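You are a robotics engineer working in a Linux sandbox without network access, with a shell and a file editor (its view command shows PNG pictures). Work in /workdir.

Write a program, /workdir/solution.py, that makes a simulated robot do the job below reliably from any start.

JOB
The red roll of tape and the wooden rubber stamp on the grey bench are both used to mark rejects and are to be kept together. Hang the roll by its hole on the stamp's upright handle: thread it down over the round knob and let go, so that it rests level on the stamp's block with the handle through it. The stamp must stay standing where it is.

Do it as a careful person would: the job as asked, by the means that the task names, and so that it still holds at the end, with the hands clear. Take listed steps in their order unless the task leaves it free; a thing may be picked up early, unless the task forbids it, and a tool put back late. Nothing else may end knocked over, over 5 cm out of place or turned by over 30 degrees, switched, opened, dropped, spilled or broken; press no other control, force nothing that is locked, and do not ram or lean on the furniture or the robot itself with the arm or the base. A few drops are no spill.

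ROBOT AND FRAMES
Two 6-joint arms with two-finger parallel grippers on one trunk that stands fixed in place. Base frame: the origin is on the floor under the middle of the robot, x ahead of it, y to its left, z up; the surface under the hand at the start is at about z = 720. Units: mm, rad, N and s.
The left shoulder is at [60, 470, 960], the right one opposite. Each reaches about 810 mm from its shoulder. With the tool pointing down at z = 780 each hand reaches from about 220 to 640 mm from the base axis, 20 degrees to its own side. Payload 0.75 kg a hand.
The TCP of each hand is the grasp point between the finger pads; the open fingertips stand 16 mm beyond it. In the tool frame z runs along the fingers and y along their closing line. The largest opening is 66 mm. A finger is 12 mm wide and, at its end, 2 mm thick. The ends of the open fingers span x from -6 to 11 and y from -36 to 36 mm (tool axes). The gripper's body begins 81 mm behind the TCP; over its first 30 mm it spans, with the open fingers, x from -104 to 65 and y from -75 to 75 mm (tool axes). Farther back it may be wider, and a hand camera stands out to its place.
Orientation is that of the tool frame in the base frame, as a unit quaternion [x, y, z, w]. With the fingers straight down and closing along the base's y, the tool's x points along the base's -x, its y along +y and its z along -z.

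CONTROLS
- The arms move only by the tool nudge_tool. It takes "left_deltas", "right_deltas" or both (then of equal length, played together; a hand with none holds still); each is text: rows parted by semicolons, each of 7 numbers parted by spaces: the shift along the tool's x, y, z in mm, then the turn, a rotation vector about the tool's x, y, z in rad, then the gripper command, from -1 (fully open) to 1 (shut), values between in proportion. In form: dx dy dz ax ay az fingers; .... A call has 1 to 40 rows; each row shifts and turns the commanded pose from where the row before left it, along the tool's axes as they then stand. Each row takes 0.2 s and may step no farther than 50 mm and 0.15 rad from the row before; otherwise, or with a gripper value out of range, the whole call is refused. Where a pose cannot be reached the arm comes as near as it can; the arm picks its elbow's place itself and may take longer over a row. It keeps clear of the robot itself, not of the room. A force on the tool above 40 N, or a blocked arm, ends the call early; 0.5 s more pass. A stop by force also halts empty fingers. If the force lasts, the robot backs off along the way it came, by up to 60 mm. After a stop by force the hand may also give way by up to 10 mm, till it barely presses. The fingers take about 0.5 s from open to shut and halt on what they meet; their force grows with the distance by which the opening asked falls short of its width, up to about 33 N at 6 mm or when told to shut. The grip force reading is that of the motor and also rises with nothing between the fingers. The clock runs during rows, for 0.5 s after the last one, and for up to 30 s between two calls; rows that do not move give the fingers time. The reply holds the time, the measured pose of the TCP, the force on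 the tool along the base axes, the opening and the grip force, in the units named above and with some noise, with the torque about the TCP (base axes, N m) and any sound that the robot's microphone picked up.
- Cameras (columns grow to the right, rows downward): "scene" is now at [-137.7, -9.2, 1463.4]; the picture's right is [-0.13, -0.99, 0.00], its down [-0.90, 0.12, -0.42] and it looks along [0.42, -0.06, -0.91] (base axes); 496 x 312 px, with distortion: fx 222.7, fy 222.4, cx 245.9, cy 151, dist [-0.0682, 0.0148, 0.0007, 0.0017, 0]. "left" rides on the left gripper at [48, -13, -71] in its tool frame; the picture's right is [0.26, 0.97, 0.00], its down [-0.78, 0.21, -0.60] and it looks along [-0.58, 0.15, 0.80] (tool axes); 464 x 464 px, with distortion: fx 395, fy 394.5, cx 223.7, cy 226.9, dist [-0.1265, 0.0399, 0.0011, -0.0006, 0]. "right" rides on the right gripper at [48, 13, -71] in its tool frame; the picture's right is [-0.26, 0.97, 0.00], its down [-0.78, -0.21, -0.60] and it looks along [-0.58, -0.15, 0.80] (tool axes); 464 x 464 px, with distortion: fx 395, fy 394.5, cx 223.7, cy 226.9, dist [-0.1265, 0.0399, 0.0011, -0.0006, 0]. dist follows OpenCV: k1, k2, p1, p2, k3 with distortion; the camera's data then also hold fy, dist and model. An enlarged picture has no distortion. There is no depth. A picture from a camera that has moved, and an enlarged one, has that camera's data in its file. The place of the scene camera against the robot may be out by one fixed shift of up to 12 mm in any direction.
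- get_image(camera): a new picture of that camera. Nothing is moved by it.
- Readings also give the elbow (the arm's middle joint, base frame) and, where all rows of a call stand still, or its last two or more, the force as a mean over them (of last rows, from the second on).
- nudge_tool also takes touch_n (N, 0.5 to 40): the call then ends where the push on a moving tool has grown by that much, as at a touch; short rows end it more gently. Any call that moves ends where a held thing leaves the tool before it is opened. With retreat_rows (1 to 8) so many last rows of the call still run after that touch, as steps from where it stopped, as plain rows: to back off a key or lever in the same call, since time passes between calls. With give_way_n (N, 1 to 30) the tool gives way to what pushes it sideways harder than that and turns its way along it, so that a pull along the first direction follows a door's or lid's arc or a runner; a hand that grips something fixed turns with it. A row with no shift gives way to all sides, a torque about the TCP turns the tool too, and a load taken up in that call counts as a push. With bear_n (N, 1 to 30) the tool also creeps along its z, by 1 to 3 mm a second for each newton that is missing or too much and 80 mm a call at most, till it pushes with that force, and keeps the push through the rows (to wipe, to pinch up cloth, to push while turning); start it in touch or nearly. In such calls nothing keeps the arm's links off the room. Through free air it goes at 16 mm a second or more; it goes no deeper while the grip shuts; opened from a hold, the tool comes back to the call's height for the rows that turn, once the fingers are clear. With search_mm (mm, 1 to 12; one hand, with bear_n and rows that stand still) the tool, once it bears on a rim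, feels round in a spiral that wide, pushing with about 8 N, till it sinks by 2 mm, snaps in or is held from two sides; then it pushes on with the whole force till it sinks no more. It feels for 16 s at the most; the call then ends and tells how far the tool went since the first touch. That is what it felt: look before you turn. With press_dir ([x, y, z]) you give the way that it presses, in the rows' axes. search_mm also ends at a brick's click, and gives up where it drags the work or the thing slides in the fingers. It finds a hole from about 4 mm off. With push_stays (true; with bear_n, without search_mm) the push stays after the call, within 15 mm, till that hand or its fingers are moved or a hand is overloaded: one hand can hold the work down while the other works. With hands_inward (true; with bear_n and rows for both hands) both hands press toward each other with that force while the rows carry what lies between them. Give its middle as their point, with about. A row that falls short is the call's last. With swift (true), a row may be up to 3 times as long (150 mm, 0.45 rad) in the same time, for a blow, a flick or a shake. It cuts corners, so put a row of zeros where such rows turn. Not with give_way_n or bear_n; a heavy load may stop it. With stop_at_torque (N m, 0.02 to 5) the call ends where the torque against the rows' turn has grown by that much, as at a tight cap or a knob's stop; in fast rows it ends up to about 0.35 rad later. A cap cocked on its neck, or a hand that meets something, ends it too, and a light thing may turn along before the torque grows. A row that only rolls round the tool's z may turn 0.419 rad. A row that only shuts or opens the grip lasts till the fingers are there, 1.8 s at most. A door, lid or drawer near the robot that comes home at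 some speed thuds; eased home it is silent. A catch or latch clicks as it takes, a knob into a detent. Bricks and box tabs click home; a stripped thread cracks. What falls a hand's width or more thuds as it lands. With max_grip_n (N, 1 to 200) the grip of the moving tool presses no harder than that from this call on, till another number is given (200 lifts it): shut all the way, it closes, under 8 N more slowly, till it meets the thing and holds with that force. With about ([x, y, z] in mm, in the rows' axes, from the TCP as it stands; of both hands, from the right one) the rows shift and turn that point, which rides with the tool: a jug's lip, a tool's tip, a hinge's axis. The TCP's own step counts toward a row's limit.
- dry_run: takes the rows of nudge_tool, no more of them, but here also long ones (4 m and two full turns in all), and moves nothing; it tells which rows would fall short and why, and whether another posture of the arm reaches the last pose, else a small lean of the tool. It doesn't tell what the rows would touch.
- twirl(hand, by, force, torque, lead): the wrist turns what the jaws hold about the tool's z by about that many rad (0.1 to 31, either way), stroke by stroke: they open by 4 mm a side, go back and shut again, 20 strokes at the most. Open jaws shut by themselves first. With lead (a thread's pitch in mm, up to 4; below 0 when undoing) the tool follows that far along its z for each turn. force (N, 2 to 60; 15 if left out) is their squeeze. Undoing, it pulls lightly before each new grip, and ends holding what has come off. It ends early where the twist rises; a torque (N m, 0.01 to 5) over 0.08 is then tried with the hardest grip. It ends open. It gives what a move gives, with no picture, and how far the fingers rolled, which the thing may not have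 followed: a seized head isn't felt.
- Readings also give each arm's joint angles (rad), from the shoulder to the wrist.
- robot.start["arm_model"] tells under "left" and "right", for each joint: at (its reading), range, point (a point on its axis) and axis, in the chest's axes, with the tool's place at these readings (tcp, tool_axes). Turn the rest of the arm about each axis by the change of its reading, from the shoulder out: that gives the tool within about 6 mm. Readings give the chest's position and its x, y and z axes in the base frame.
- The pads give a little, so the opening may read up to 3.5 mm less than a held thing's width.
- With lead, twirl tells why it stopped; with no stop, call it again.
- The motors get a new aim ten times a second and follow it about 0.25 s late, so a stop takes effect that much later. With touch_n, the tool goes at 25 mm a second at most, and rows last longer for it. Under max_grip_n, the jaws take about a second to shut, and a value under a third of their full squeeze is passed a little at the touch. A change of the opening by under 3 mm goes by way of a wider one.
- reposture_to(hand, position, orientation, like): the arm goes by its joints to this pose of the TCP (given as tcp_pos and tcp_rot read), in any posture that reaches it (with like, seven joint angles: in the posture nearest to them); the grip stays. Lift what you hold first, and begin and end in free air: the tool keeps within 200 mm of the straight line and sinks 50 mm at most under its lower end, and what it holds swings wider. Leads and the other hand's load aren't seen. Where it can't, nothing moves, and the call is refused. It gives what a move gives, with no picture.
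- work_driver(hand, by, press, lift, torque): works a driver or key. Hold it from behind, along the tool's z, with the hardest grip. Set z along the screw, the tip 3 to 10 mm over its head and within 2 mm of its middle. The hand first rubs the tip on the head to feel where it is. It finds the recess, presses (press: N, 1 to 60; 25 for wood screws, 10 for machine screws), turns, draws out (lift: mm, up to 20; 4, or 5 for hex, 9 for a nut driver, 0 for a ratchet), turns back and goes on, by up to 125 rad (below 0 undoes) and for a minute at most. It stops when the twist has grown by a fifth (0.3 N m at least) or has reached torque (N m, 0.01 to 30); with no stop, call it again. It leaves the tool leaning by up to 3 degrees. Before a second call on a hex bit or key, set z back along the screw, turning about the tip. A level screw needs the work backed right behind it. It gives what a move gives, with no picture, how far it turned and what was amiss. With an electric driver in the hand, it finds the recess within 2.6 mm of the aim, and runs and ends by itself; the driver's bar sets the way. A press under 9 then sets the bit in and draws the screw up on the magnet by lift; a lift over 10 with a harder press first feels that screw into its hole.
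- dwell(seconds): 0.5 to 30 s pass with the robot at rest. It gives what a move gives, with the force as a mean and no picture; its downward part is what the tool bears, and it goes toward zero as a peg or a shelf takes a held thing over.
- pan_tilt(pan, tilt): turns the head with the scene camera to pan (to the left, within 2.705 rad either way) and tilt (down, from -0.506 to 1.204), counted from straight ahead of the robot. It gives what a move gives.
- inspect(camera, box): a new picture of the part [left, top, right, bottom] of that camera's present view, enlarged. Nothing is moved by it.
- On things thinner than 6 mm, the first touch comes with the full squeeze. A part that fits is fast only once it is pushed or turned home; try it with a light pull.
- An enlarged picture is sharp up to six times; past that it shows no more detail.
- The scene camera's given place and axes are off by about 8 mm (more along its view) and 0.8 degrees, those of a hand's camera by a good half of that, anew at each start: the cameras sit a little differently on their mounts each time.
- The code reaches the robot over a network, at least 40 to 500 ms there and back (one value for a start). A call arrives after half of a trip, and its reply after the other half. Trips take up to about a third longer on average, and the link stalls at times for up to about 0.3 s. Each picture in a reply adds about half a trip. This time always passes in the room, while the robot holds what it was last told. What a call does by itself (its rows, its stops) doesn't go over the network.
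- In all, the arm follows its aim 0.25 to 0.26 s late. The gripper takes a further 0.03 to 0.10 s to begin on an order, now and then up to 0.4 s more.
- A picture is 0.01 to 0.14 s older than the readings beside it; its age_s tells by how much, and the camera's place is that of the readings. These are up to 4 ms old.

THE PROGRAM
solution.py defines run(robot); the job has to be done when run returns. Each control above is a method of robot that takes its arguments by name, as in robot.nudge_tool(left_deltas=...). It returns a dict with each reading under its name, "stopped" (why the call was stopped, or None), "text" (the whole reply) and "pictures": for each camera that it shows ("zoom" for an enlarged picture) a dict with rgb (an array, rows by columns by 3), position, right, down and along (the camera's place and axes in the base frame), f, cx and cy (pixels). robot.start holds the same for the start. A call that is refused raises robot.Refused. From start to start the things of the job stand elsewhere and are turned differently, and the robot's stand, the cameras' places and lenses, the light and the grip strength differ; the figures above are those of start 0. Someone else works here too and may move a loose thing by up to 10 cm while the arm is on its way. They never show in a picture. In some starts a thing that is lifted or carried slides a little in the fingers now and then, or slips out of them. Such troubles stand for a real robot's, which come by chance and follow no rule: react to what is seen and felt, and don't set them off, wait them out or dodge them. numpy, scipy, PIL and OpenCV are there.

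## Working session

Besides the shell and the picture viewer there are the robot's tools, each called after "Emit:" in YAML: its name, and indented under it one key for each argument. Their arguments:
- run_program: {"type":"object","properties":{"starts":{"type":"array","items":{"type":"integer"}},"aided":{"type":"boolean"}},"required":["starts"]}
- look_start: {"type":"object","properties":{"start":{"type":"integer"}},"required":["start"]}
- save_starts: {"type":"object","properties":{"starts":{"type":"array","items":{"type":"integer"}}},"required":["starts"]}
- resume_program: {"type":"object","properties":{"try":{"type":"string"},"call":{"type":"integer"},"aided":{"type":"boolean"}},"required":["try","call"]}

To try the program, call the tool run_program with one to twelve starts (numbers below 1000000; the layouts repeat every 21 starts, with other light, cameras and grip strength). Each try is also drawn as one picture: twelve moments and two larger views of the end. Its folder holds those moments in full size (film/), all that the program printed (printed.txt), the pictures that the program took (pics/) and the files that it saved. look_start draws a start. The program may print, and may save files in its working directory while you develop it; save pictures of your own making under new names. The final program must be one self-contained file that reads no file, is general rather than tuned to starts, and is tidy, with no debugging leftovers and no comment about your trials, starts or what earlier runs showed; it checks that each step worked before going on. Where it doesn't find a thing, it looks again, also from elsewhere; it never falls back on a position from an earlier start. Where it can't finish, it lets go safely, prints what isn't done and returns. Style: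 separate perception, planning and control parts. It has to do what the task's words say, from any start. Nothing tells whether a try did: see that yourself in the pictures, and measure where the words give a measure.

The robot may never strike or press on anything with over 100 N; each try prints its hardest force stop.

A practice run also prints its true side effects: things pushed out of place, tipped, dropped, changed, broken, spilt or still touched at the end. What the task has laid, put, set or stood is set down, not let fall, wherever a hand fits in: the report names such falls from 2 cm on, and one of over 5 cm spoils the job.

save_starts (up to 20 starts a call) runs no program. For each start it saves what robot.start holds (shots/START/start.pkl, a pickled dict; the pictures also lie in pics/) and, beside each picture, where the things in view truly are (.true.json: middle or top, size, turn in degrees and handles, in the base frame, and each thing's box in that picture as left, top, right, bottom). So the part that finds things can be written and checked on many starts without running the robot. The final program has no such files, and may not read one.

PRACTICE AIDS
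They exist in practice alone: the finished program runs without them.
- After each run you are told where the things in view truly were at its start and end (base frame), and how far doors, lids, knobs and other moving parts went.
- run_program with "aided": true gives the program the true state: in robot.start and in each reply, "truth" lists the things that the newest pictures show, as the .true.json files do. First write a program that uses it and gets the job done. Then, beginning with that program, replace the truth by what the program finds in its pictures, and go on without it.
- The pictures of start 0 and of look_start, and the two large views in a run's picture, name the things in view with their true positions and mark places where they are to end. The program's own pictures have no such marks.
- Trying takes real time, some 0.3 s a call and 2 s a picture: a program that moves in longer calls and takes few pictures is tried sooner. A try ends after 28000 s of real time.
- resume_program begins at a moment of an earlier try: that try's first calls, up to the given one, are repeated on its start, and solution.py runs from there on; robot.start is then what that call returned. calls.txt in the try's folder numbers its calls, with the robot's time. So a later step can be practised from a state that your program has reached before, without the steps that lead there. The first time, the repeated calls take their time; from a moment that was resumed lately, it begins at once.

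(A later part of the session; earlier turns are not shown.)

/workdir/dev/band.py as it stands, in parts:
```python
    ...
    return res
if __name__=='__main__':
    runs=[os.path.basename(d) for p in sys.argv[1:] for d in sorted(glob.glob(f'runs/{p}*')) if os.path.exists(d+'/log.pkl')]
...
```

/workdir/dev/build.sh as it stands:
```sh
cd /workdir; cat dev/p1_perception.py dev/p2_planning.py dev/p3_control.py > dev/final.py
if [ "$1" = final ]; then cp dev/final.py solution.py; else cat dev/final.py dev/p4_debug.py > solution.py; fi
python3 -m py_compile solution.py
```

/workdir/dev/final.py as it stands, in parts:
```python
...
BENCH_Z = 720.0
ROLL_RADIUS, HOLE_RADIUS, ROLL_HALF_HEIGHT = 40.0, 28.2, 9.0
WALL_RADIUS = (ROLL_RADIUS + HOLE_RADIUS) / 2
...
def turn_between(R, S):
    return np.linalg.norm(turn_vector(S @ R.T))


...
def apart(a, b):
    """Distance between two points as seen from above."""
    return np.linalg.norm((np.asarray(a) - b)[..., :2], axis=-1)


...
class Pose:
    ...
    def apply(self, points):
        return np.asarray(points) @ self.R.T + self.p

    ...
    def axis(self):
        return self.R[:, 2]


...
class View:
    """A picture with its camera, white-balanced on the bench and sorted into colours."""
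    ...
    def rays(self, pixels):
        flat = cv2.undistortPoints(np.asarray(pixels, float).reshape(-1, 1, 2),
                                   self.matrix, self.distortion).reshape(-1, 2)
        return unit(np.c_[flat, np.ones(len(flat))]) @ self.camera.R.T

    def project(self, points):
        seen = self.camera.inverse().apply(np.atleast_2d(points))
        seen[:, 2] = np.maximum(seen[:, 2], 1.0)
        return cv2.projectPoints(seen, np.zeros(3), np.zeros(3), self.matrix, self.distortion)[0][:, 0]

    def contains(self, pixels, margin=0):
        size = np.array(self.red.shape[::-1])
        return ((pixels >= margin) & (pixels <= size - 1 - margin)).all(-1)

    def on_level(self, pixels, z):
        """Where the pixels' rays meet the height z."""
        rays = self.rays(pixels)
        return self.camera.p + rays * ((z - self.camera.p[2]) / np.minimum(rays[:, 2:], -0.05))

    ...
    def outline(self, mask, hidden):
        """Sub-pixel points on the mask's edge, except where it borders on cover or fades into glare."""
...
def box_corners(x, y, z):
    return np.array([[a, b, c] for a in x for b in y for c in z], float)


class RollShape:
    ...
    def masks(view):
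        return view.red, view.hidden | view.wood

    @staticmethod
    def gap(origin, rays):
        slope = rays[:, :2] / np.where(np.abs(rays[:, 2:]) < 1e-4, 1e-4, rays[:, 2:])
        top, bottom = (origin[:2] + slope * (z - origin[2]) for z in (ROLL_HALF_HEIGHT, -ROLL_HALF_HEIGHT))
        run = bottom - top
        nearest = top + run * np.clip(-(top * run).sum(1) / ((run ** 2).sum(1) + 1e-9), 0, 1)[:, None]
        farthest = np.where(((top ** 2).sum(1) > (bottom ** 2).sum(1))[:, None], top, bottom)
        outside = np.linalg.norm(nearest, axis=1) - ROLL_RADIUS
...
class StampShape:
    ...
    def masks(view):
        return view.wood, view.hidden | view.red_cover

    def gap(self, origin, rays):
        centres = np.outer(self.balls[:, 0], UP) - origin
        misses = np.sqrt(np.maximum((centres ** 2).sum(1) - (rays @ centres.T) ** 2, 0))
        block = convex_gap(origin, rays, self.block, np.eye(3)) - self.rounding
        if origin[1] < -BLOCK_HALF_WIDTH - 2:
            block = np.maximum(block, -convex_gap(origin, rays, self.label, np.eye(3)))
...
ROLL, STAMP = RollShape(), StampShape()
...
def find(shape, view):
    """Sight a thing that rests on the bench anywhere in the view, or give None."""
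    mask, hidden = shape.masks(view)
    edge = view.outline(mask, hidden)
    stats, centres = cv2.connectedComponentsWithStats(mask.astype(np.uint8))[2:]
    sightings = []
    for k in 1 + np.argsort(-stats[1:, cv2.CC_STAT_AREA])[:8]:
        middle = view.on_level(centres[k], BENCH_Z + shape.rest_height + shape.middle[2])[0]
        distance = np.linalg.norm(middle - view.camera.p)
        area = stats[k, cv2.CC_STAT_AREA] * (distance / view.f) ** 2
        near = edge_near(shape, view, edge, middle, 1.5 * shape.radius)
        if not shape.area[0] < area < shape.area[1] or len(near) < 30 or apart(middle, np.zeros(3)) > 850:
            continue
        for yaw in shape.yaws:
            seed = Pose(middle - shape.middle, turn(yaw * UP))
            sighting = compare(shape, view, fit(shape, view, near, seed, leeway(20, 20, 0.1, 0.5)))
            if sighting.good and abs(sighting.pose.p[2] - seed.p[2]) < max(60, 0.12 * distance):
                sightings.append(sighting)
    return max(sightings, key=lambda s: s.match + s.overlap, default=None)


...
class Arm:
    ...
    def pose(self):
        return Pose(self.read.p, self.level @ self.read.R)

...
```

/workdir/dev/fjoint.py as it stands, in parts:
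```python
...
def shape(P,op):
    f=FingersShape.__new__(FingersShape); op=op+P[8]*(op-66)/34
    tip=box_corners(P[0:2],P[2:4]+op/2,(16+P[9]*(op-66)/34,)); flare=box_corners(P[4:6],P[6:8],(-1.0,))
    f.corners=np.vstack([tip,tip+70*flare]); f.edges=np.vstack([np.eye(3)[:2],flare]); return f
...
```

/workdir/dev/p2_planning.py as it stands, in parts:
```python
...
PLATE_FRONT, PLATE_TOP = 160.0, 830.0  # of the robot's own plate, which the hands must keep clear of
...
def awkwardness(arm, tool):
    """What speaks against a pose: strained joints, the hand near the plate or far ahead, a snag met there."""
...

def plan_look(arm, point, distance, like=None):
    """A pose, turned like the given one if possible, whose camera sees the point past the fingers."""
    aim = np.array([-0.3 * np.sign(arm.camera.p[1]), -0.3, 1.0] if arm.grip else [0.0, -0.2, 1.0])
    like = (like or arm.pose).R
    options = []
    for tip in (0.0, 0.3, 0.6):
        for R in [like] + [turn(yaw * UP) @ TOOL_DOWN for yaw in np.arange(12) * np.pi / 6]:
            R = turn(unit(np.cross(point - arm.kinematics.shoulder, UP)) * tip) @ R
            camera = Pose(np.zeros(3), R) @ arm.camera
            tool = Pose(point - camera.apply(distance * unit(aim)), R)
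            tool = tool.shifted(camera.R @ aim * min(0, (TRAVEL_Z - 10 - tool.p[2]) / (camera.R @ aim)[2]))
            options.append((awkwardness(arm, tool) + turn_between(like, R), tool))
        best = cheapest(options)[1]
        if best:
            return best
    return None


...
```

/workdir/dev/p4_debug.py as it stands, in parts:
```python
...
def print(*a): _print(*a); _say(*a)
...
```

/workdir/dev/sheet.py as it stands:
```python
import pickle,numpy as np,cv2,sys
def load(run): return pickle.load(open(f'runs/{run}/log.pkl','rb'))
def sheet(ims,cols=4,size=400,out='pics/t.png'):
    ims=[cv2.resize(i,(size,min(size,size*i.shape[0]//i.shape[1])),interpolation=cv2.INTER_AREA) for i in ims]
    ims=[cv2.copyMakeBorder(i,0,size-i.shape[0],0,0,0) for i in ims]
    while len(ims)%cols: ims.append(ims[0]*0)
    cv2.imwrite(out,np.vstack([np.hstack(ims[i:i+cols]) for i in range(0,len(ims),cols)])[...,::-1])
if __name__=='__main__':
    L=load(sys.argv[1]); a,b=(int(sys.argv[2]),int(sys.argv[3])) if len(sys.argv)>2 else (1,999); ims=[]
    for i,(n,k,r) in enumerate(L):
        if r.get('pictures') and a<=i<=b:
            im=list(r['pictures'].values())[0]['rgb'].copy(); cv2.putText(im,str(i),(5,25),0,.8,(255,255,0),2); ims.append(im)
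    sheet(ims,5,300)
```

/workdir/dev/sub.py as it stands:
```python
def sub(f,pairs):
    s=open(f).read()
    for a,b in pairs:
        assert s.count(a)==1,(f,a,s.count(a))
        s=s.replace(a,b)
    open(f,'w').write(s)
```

View /workdir/pics/t.png

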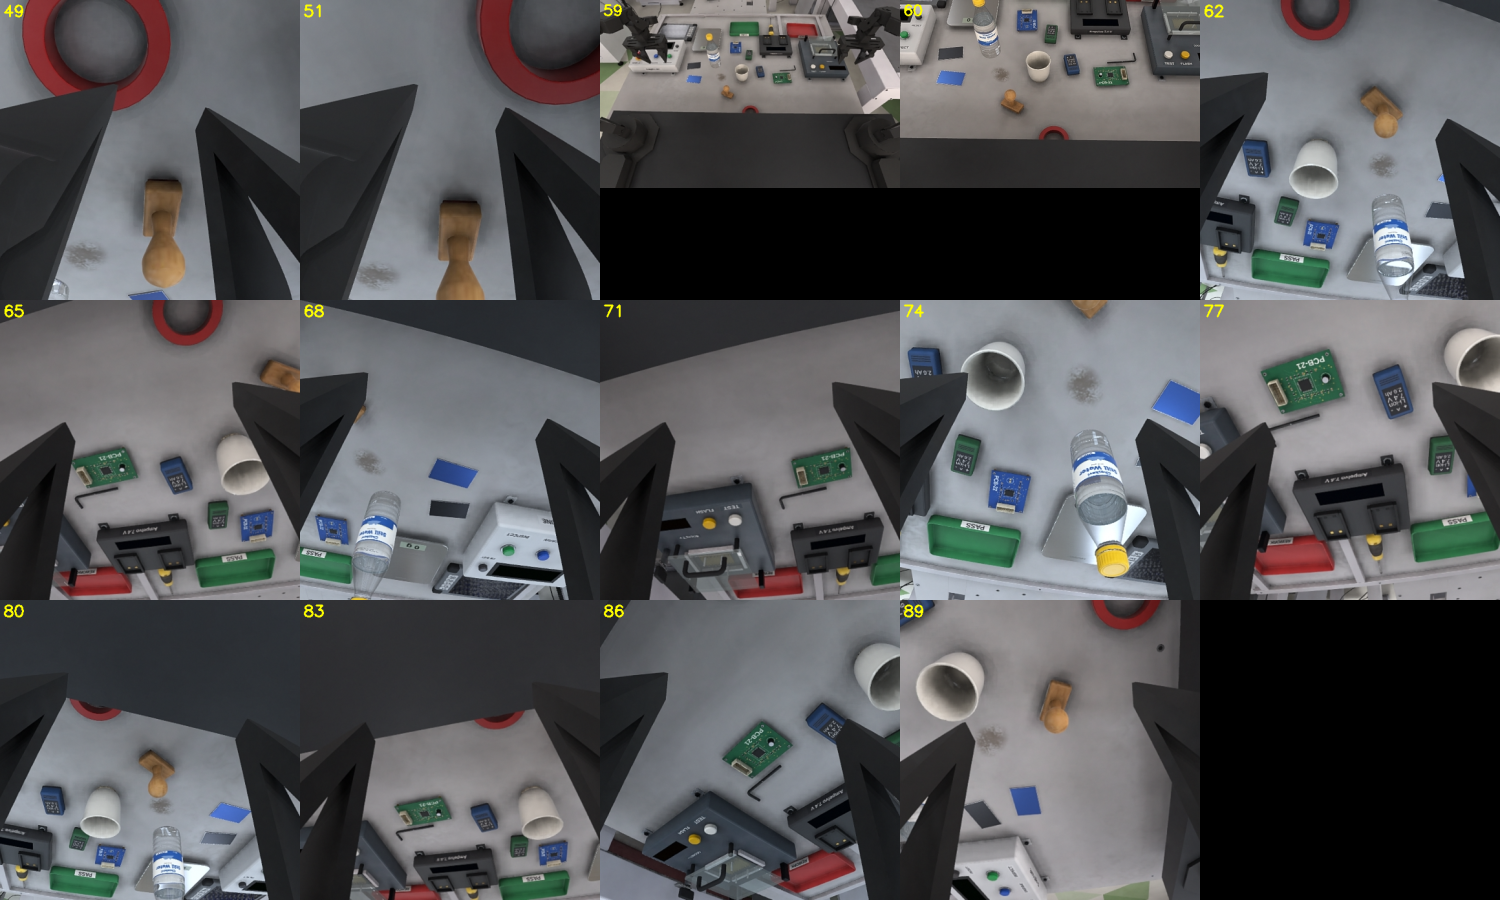

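```bash
cd /workdir && cat > /tmp/t1.py <<'E'
import sys,glob,pickle; sys.path.insert(0,'dev')
from final import *
import final
from sheet import load,sheet
np.set_printoptions(precision=1,suppress=True,linewidth=200)
L=load('044_start134'); ims=[]
old=final.compare
def cmp(*a):
    s=old(*a); print('    cand',s.pose.p,np.degrees(s.pose.axis[:2]),'m %.2f o %.2f s %.2f'%(s.match,s.overlap,s.shown)); return s
final.compare=cmp
for i in (51,60,62,65,68,80,83,89):
    pic=list(L[i][2]['pictures'].values())[0]; v=View(pic); print(i,v.camera.p)
    st,ce=cv2.connectedComponentsWithStats(v.red.astype(np.uint8))[2:]
    for k in 1+np.argsort(-st[1:,4])[:2]:
        m=v.on_level(ce[k],729)[0]; print('   patch',m,round(st[k,4]*(np.linalg.norm(m-v.camera.p)/v.f)**2))
    find(ROLL,v); im=pic['rgb'].copy()
    P=v.project(np.c_[np.full(60,160),np.linspace(-400,400,60),np.full(60,830)])
    for q in P[v.contains(P)]: cv2.circle(im,tuple(np.rint(q).astype(int)),2,(255,255,0),-1)
    ims.append(im)
sheet(ims,4,350)
# moved rolls
for d in sorted(glob.glob('runs/0*')):
    try: L=pickle.load(open(d+'/log.pkl','rb'))
    except Exception: continue
    last={}
    for i,(n,k,r) in enumerate(L):
        for x in r.get('truth') or []:
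            if x['name'].startswith(('roll','rubber')):
                c=np.array(x['centre']); p=last.get(x['name'])
                if p is not None and i-p[1]<4 and c[2]==p[0][2] and c[2] in(729,759) and apart(c,p[0])>15: print(d[5:],i,x['name'][:4],p[0][:2],'->',c[:2],round(apart(c,p[0])))
                last[x['name']]=(c,i)
E
python3 /tmp/t1.py
```

```text
51 [253.7 -40.6 855. ]
   patch [235.5  10.1 729. ] 1624
   patch [312.7  83.8 729. ] 3
    cand [228.3   5.1 754.7] [16.9  6.4] m 0.52 o 0.13 s 0.08
60 [-125.2   -0.2 1473.9]
   patch [246.8  -8.5 729. ] 1703
   patch [ 787.8 -306.4  729. ] 429
    cand [231.1  -7.9 767.3] [14.3  0.2] m 0.73 o 0.17 s 0.17
62 [ 161.3   29.2 1064.5]
   patch [239.8  -5.9 729. ] 2251
    cand [233.8  -4.5 750.4] [5.5 4.7] m 0.44 o 0.22 s 0.21
65 [ 167.6  -26.4 1050.8]
   patch [245.4   5.7 729. ] 2391
   patch [ 877.5 -350.7  729. ] 15200
    cand [238.5   2.4 754.3] [ 2.2 -4.3] m 0.42 o 0.24 s 0.24
68 [ 114.2  227.5 1063.4]
80 [  32.3   24.2 1057.1]
   patch [249. -11. 729.] 1335
    cand [234.5  -3.7 758.2] [20.6  8.3] m 0.73 o 0.16 s 0.13
83 [  41.   -20.3 1049.3]
   patch [ 843.7 -326.   729. ] 6614
   patch [259.2   5.2 729. ] 1141
    cand [235.   -5.7 765.6] [ 17.5 -13. ] m 0.80 o 0.08 s 0.06
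89 [ 302.9  -30.5 1058.7]
   patch [227.   34.7 729. ] 1901
    cand [228.3  20.8 778.8] [-4.2 15.9] m 0.53 o 0.13 s 0.09Traceback (most recent call last):
  File "/tmp/t1.py", line 26, in <module>
    for i,(n,k,r) in enumerate(L):
          ^^^^^^^
ValueError: not enough values to unpack (expected 3, got 2)
```

View /workdir/pics/t.png

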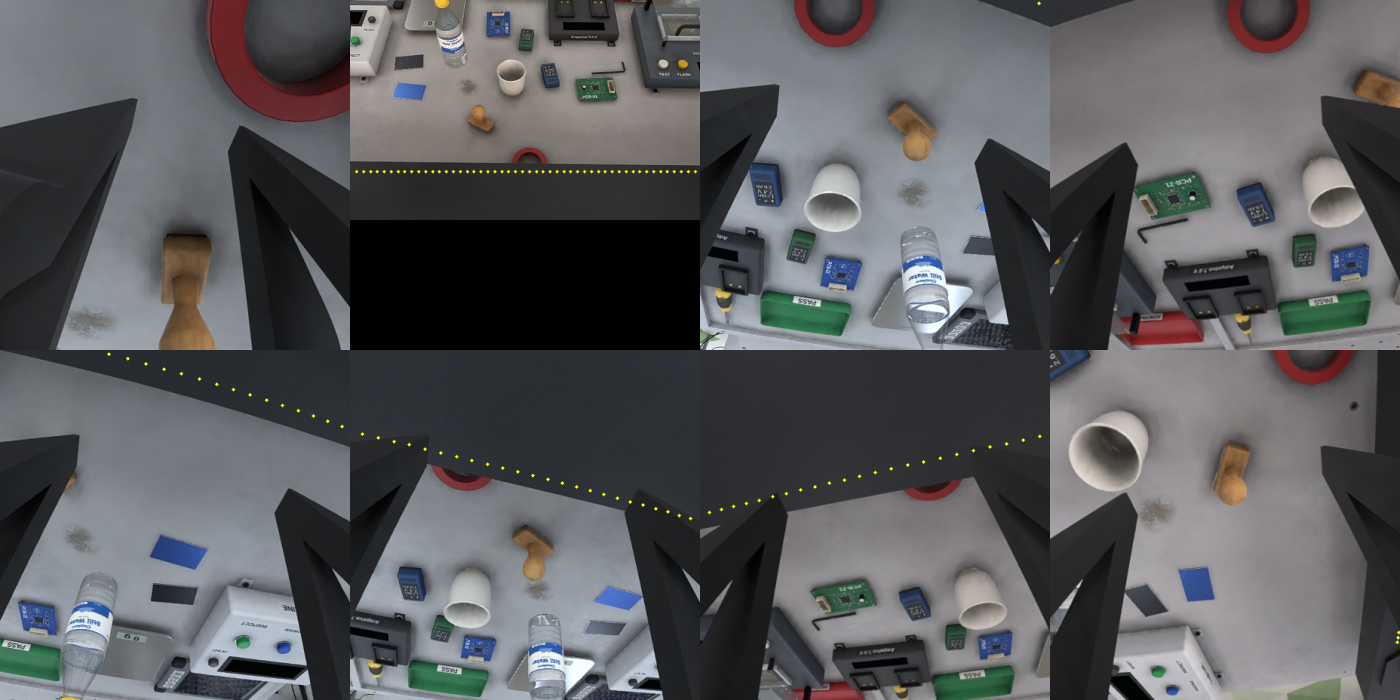

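```bash
cd /workdir && cat dev/fit_plate3.py | head -40; cat > /tmp/t2.py <<'E'
import sys,glob,pickle; sys.path.insert(0,'dev')
from final import *
from sheet import load,sheet
np.set_printoptions(precision=1,suppress=True,linewidth=200)
L=load('044_start134')
lines=[]
for i in (60,62,65,68,71,80,83):
    pic=list(L[i][2]['pictures'].values())[0]; v=View(pic)
    e=v.outline(v.dark,np.zeros_like(v.dark)); r=v.rays(e)
    # keep the edge points near the modelled edge
    t=(830-v.camera.p[2])/np.minimum(r[:,2],-.05); P=v.camera.p+r*t[:,None]
    k=(abs(P[:,0]-178)<22)
    x=np.median(P[k,0]); k&=abs(P[:,0]-x)<5
    print(i,v.camera.p,k.sum(),'x at z=830: %.1f sd %.1f'%(x,P[k,0].std()),'y',P[k,1].min().round(),P[k,1].max().round(),'slope %.3f'%np.median(r[k,0]/r[k,2]))
    lines.append((x,np.median(r[k,0]/r[k,2])))
for d in sorted(glob.glob('runs/0*')):
    try: L=pickle.load(open(d+'/log.pkl','rb')); n,k,r=L[0]
    except Exception: continue
    last={}
    for i,(n,k,r) in enumerate(L):
        for x in r.get('truth') or []:
            if x['name'].startswith(('roll','rubber')):
                c=np.array(x['centre']); p=last.get(x['name'])
                if p is not None and i-p[1]<4 and c[2]==p[0][2] and c[2] in(729,759) and apart(c,p[0])>15: print(d[5:],i,x['name'][:4],p[0][:2],'->',c[:2],round(apart(c,p[0])))
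                last[x['name']]=(c,i)
E
python3 /tmp/t2.py
```

```text
import pickle,numpy as np
from scipy.optimize import least_squares
np.set_printoptions(precision=1,suppress=True,linewidth=200)
D=[d for d in pickle.load(open('dev/plate.pkl','rb')) if np.isfinite(d[4])]
z=np.array([d[1] for d in D]); R=np.array([d[3] for d in D]); lim=np.array([d[4] for d in D])
def room(B,X0,Z0):
    w=np.einsum('nij,kj->nki',R,B[:,:3])
    return (np.hypot(np.maximum(w[...,0]+lim[:,None]-X0,0),np.maximum(w[...,2]+z[:,None]-Z0,0))-B[:,3]).min(1)
def balls(v): 
    return np.array([[0,v[0],v[1],v[2]],[0,-v[0],v[1],v[2]],[0,v[3],v[4],v[5]],[0,-v[3],v[4],v[5]],[v[6],0,v[7],v[8]],[v[9],0,v[10],v[11]]])
v0=np.r_[155,825,30,-18,42,37,-80,58,62,-83,22,-107,-115,30.]
r=least_squares(lambda v: np.r_[room(balls(v[2:]),v[0],v[1]),0.05*(v-v0)],v0,loss='soft_l1',f_scale=3)
print(r.x); print(np.percentile(r.fun[:len(z)],[0,1,5,25,50,75,95,99,100]))
B=np.array([[0,30,-15,40],[0,-30,-15,40],[0,38,-80,55],[0,-38,-80,55],[60,0,-80,25],[-100,0,-115,35.]])
for X0,Z0 in ((155,825),(158,830),(160,830),(160,835)):
    e=room(B,X0,Z0); print(X0,Z0,np.percentile(e,[0,1,5,25,50,75,95,99,100]), np.percentile(e[z<760],[0,5,50,95,100]))
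60 [-125.2   -0.2 1473.9] 434 x at z=830: 179.0 sd 2.7 y -270.0 348.0 slope -0.473
62 [ 161.3   29.2 1064.5] 80 x at z=830: 171.4 sd 0.1 y 107.0 157.0 slope -0.043
65 [ 167.6  -26.4 1050.8] 93 x at z=830: 178.4 sd 0.4 y -153.0 -98.0 slope -0.049
68 [ 114.2  227.5 1063.4] 441 x at z=830: 174.7 sd 0.5 y 114.0 388.0 slope -0.259
71 [ 122.9 -224.6 1057.2] 460 x at z=830: 182.5 sd 2.2 y -386.0 -110.0 slope -0.262
80 [  32.3   24.2 1057.1] 277 x at z=830: 173.2 sd 1.5 y -32.0 160.0 slope -0.619
83 [  41.   -20.3 1049.3] 283 x at z=830: 182.0 sd 1.8 y -237.0 33.0 slope -0.643
009_start0 13 roll [ 341. -238.] -> [ 363. -252.] 26
009_start0 14 roll [ 363. -252.] -> [ 401. -275.] 44
011_start4 12 roll [ 412. -255.] -> [ 417. -307.] 52
014_start6 12 roll [387. -22.] -> [ 385. -117.] 95
015_start7 12 roll [ 317. -187.] -> [ 253. -209.] 68
016_start12 12 roll [ 267. -228.] -> [ 328. -257.] 68
016_start14 10 roll [ 337. -162.] -> [ 302. -181.] 40
016_start14 11 roll [ 302. -181.] -> [ 251. -208.] 58
018_start12 10 roll [ 267. -228.] -> [ 278. -177.] 52
018_start21 12 roll [ 341. -238.] -> [ 291. -218.] 54
018_start22 12 roll [ 326. -140.] -> [ 245. -162.] 84
018_start24 15 roll [ 343. -173.] -> [ 270. -156.] 75
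018_start25 47 roll [370. -28.] -> [354. -84.] 58
019_start31 15 roll [ 329. -176.] -> [ 295. -225.] 60
019_start32 47 roll [296. -20.] -> [290. -72.] 52
021_start36 10 roll [287. -55.] -> [300. -71.] 21
021_start36 11 roll [300. -71.] -> [323. -99.] 36
021_start36 12 roll [323. -99.] -> [ 340. -121.] 28
021_start40 12 roll [ 369. -122.] -> [ 448. -120.] 79
021_start42 12 roll [ 341. -238.] -> [ 417. -258.] 79
021_start43 12 roll [ 326. -140.] -> [403. -99.] 87
021_start44 15 roll [373. -54.] -> [ 336. -123.] 78
030_start116 15 roll [ 316. -133.] -> [ 278. -221.] 96
041_start125 12 roll [ 295. -200.] -> [ 274. -250.] 54
042_start1 12 roll [ 326. -140.] -> [ 273. -107.] 62
043_start134 17 roll [ 248. -205.] -> [ 244. -132.] 73
043_start18 12 roll [299. -46.] -> [365.  -4.] 78
044_start134 50 roll [305. -21.] -> [223.   3.] 85
```

```bash
cd /workdir && cat dev/refind.py; cp dev/final.py /tmp/final_old.py; PYTHONPATH=dev python3 - <<'E'
from sub import sub
sub('dev/p1_perception.py',[
('''        return view.red, view.hidden | view.wood

''','''        return view.red, view.hidden | view.wood

    @staticmethod
    def middle_of(points):
        """The middle of the ring on which the points lie, be they only an arc of it."""
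        middles = points.mean(0) + box_corners(*[np.arange(-36, 37, 3)] * 2, (0,))
        return middles[np.abs(apart(middles[:, None], points) - WALL_RADIUS).mean(1).argmin()]

'''),
('''        return view.wood, view.hidden | view.red_cover

''','''        return view.wood, view.hidden | view.red_cover

    @staticmethod
    def middle_of(points):
        return points.mean(0)

'''),
('''    stats, centres = cv2.connectedComponentsWithStats(mask.astype(np.uint8))[2:]
''','''    labels, stats = cv2.connectedComponentsWithStats(mask.astype(np.uint8))[1:3]
    height = BENCH_Z + shape.rest_height + shape.middle[2]
'''),
('''        middle = view.on_level(centres[k], BENCH_Z + shape.rest_height + shape.middle[2])[0]
''','''        patch = np.argwhere(labels == k)[:, ::-1]
        middle = shape.middle_of(view.on_level(patch[::1 + len(patch) // 300], height))
'''),
("area = stats[k, cv2.CC_STAT_AREA] * (distance","area = len(patch) * (distance"),
])
E
sh dev/build.sh; python3 /tmp/t1.py 2>&1 | head -32
```

```text
import sys,glob,os,re; sys.path.insert(0,'dev'); sys.path.insert(0,'/tmp')
from sheet import load; import final, final_old, numpy as np
np.set_printoptions(precision=1,suppress=True,linewidth=200)
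n=0
for d in sorted(glob.glob('runs/0[12]*')):
    if d[5:8]<'016': continue
    run=os.path.basename(d); L=load(run)
    for l in open(d+'/dbg.txt'):
        if 'find stamp' not in l: continue
        i=int(re.match(r'\[(\d+)',l).group(1)); p=list(L[i][2]['pictures'].values())[0]
        va,vb=final_old.View(p),final.View(p); n+=1
        if (va.wood!=vb.wood).sum()<0.01*va.wood.sum(): continue
        a,b=final_old.find(final_old.STAMP,va),final.find(final.STAMP,vb)
        f=lambda s: 'None' if s is None else f'{s.pose.p} m{s.match:.2f} o{s.overlap:.2f}'
        print(run[4:],i,L[i][0][:3],f(a),'->',f(b))
print(n)
51 [253.7 -40.6 855. ]
   patch [235.5  10.1 729. ] 1624
   patch [312.7  83.8 729. ] 3
    cand [214.9  -4.8 732.1] [0.5 2.8] m 0.98 o 0.98 s 0.38
60 [-125.2   -0.2 1473.9]
   patch [246.8  -8.5 729. ] 1703
   patch [ 787.8 -306.4  729. ] 429
    cand [220.2  -8.1 734.3] [1.9 0. ] m 1.00 o 0.95 s 0.47
62 [ 161.3   29.2 1064.5]
   patch [239.8  -5.9 729. ] 2251
    cand [219.1  -8.1 734.9] [-1.7  0.9] m 1.00 o 0.97 s 0.55
65 [ 167.6  -26.4 1050.8]
   patch [245.4   5.7 729. ] 2391
   patch [ 877.5 -350.7  729. ] 15200
    cand [228.7   7.7 727.4] [-0.5 -1.6] m 1.00 o 0.97 s 0.60
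68 [ 114.2  227.5 1063.4]
80 [  32.3   24.2 1057.1]
   patch [249. -11. 729.] 1335
    cand [215.3  -9.7 734.3] [0.4 1.2] m 1.00 o 0.98 s 0.33
83 [  41.   -20.3 1049.3]
   patch [ 843.7 -326.   729. ] 6614
   patch [259.2   5.2 729. ] 1141
    cand [230.3   5.3 725.8] [ 1.5 -0.5] m 1.00 o 0.96 s 0.29
89 [ 302.9  -30.5 1058.7]
   patch [227.   34.7 729. ] 1901
    cand [222.8  12.  721.3] [ 2.1 -1.7] m 1.00 o 0.94 s 0.43
Traceback (most recent call last):
  File "/tmp/t1.py", line 26, in <module>
    for i,(n,k,r) in enumerate(L):
          ^^^^^^^
ValueError: not enough values to unpack (expected 3, got 2)
```

```bash
cd /workdir && PYTHONPATH=dev python3 - <<'E'
from sub import sub
sub('dev/p2_planning.py',[
('''def plan_look(arm, point, distance, like=None):''','''def behind_plate(point, eye):
    """Does the robot's own plate hide a thing at that point from the eye, wholly or in part?"""
    share = (eye[2] - PLATE_TOP) / (eye[2] - point[2])
    return eye[0] + share * (point[0] - ROLL_RADIUS - eye[0]) < PLATE_FRONT + 20


def plan_look(arm, point, distance, like=None):'''),
('''            options.append((awkwardness(arm, tool) + turn_between(like, R), tool))
''','''            hidden = behind_plate(point, tool.apply(arm.camera.p))
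            options.append((awkwardness(arm, tool) + turn_between(like, R) + 3 * hidden, tool))
'''),
])
E
sh dev/build.sh
cat > dev/refind2.py <<'E'
import sys,glob,os,re,pickle; sys.path.insert(0,'dev'); sys.path.insert(0,'/tmp')
import final, final_old, numpy as np
from multiprocessing import Pool
np.set_printoptions(precision=1,suppress=True,linewidth=200)
def one(d):
    L=pickle.load(open(d+'/log.pkl','rb')); out=[]; n=0; T=None
    want={int(re.match(r'\[(\d+)',l).group(1)):l for l in open(d+'/dbg.txt') if '] find ' in l}
    for i,(nm,k,r) in enumerate(L[:130]):
        for x in r.get('truth') or []:
            if x['name'].startswith('roll'): T=np.array(x['centre'])
        if i and i not in want: continue
        for cam,p in r['pictures'].items():
            for name in ('ROLL','STAMP') if i else ('ROLL',):
                a,b=[m.find(getattr(m,name),m.View(p)) for m in (final_old,final)]; n+=1
                f=lambda s: 'None' if s is None else f'{s.pose.p} m{s.match:.2f} o{s.overlap:.2f} s{s.shown:.2f}'
                if (a is None)!=(b is None) or a and np.linalg.norm(a.pose.p-b.pose.p)>3:
                    out.append(f'{d[5:]} {i} {cam} {name} {f(a)} -> {f(b)} T {T}')
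    return n,out
if __name__=='__main__':
    ds=[d for d in sorted(glob.glob('runs/0*')) if d[5:8]>='018' and os.path.exists(d+'/log.pkl') and os.path.exists(d+'/dbg.txt')]
    R=Pool(4).map(one,ds,1); print(sum(r[0] for r in R))
    for r in R:
        for l in r[1]: print(l)
E
OMP_NUM_THREADS=1 timeout 560 python3 dev/refind2.py
```

```text
793
018_start12 0 right ROLL None -> [ 286.4 -265.7  713. ] m1.00 o0.93 s0.25 T [ 267. -228.  729.]
018_start21 0 right ROLL None -> [ 348.3 -233.7  734. ] m1.00 o0.95 s0.19 T [ 341. -238.  729.]
018_start22 21 zoom ROLL None -> [ 224.  -170.9  741.2] m1.00 o0.93 s0.65 T [ 245. -162.  729.]
018_start23 0 left ROLL None -> [363.8 -37.6 727.4] m1.00 o0.94 s0.33 T [373. -54. 729.]
018_start26 0 scene ROLL None -> [ 244.6 -120.   712.6] m0.91 o0.82 s0.50 T [ 237. -131.  729.]
018_start26 5 zoom ROLL None -> [ 238.5 -118.9  733.2] m1.00 o0.92 s0.55 T [ 237. -131.  729.]
019_start29 0 scene ROLL None -> [ 231.5 -203.2  717.8] m1.00 o0.79 s0.61 T [ 248. -205.  729.]
019_start29 22 zoom STAMP [345.1 125.3 689.7] m1.00 o0.89 s0.96 -> [343.2 124.8 692.8] m1.00 o0.90 s0.96 T [ 248. -205.  729.]
019_start32 0 left ROLL None -> [ 322.  -124.8  732.9] m1.00 o0.95 s0.28 T [ 316. -133.  729.]
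020_start29 0 scene ROLL None -> [ 231.5 -203.2  717.8] m1.00 o0.79 s0.61 T [ 248. -205.  729.]
020_start29 62 left STAMP [338.3 151.9 751.1] m0.66 o0.78 s0.41 -> None T [311. 155. 858.]
021_start35 0 right ROLL None -> [ 363.8 -188.   702.8] m1.00 o0.92 s0.40 T [ 337. -162.  729.]
021_start36 0 right ROLL None -> [302.2 -78.3 735.6] m1.00 o0.95 s0.29 T [287. -55. 729.]
021_start36 11 left ROLL None -> [ 315.1 -110.3  738.8] m1.00 o0.96 s0.25 T [323. -99. 729.]
021_start39 0 right ROLL None -> [311.9 -44.2 722.1] m1.00 o0.95 s0.30 T [299. -46. 729.]
021_start40 0 left ROLL None -> [ 382.6 -104.   728.3] m1.00 o0.95 s0.27 T [ 369. -122.  729.]
021_start40 13 right ROLL None -> [ 450.2 -119.5  724.7] m0.99 o0.98 s0.21 T [ 448. -120.  729.]
021_start42 0 right ROLL None -> [ 360.6 -244.   719.3] m1.00 o0.93 s0.45 T [ 341. -238.  729.]
021_start42 13 right ROLL None -> [ 414.7 -261.8  728.9] m1.00 o0.99 s0.23 T [ 417. -258.  729.]
021_start43 0 right ROLL None -> [ 323.9 -135.7  725.3] m1.00 o0.94 s0.67 T [ 326. -140.  729.]
021_start43 47 right ROLL None -> [160.2 195.3 754.2] m0.97 o0.82 s0.26 T [264.   7. 857.]
021_start44 0 left ROLL None -> [372.4 -43.  725.7] m1.00 o0.94 s0.37 T [373. -54. 729.]
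021_start44 5 zoom STAMP [416.4 120.3 742.6] m1.00 o0.92 s0.94 -> [419.8 121.8 738.8] m1.00 o0.91 s0.95 T [373. -54. 729.]
021_start44 16 right ROLL None -> [ 342.1 -138.5  724.9] m1.00 o0.97 s0.74 T [ 336. -123.  729.]
030_start110 0 scene ROLL None -> [ 247.9 -137.9  730.4] m0.98 o0.76 s0.51 T [ 237. -131.  729.]
030_start110 5 zoom ROLL None -> [ 250.7 -140.8  732.1] m0.99 o0.91 s0.54 T [ 237. -131.  729.]
030_start110 7 left ROLL None -> [ 232.2 -132.   745.5] m1.00 o0.96 s0.19 T [ 237. -131.  729.]
030_start116 0 right ROLL None -> [ 316.4 -127.   723. ] m1.00 o0.96 s0.56 T [ 316. -133.  729.]
030_start116 16 right ROLL None -> [ 279.7 -222.8  721.8] m0.99 o0.97 s0.56 T [ 278. -221.  729.]
041_start138 25 right ROLL None -> [553.4  93.4 757.8] m0.70 o0.89 s0.27 T [353.  37. 862.]
042_start1 0 left ROLL None -> [ 317.4 -148.5  746.8] m1.00 o0.94 s0.20 T [ 326. -140.  729.]
042_start1 13 right ROLL None -> [ 276.4 -110.4  727.7] m1.00 o0.94 s0.29 T [ 273. -107.  729.]
042_start13 0 left ROLL None -> [454.2 -77.  726.5] m1.00 o0.97 s0.23 T [461. -80. 729.]
042_start13 5 zoom STAMP [408.7  67.9 719.7] m0.94 o0.92 s0.92 -> [405.7  67.8 724.5] m0.94 o0.92 s0.93 T [461. -80. 729.]
042_start13 25 right ROLL None -> [542.2 307.3 754.1] m0.71 o0.90 s0.13 T [403. 121. 861.]
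042_start18 91 right ROLL None -> [438.9  17.4 746.5] m0.91 o0.93 s0.29 T [441.   7. 743.]
043_start1 0 left ROLL None -> [ 317.4 -148.5  746.8] m1.00 o0.94 s0.20 T [ 326. -140.  729.]
043_start134 26 zoom ROLL None -> [ 236.8 -142.3  738.6] m0.99 o0.92 s0.62 T [ 244. -132.  729.]
043_start134 28 left ROLL None -> [ 236.4 -138.2  749.9] m1.00 o0.97 s0.19 T [ 244. -132.  729.]
044_start0 5 zoom STAMP [363.2  30.7 733.6] m0.97 o0.90 s0.93 -> [368.4  30.9 726.3] m0.97 o0.90 s0.90 T [ 341. -238.  729.]
044_start1 0 left ROLL None -> [ 317.4 -148.5  746.8] m1.00 o0.94 s0.20 T [ 326. -140.  729.]
044_start134 51 left ROLL None -> [214.9  -4.8 732.1] m0.98 o0.98 s0.38 T [223.   3. 729.]
044_start134 60 zoom ROLL None -> [220.2  -8.1 734.3] m1.00 o0.95 s0.47 T [223.   3. 729.]
044_start134 62 left ROLL None -> [219.1  -8.1 734.9] m1.00 o0.97 s0.55 T [223.   3. 729.]
044_start134 65 right ROLL None -> [228.7   7.7 727.4] m1.00 o0.97 s0.60 T [223.   3. 729.]
044_start134 80 left ROLL None -> [215.3  -9.7 734.3] m1.00 o0.98 s0.33 T [223.   3. 729.]
044_start134 83 right ROLL None -> [230.3   5.3 725.8] m1.00 o0.96 s0.29 T [223.   3. 729.]
044_start134 89 right ROLL None -> [222.8  12.  721.3] m1.00 o0.94 s0.43 T [223.   3. 729.]
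044_start134 93 zoom ROLL None -> [220.5  -8.1 733.9] m1.00 o0.95 s0.47 T [223.   3. 729.]
044_start134 95 left ROLL None -> [218.9  -7.9 735.4] m1.00 o0.97 s0.53 T [223.   3. 729.]
044_start134 98 right ROLL None -> [228.6   7.4 727.9] m1.00 o0.98 s0.60 T [223.   3. 729.]
044_start134 113 left ROLL None -> [216.6  -9.7 732.8] m1.00 o0.98 s0.36 T [223.   3. 729.]
044_start134 116 right ROLL None -> [229.5   5.2 726.9] m1.00 o0.95 s0.30 T [223.   3. 729.]
044_start134 122 right ROLL None -> [223.6  11.7 723.8] m1.00 o0.94 s0.50 T [223.   3. 729.]
044_start134 126 zoom ROLL None -> [220.4  -8.  733.9] m1.00 o0.94 s0.47 T [223.   3. 729.]
044_start134 128 left ROLL None -> [219.2  -7.8 734.5] m1.00 o0.97 s0.53 T [223.   3. 729.]
```

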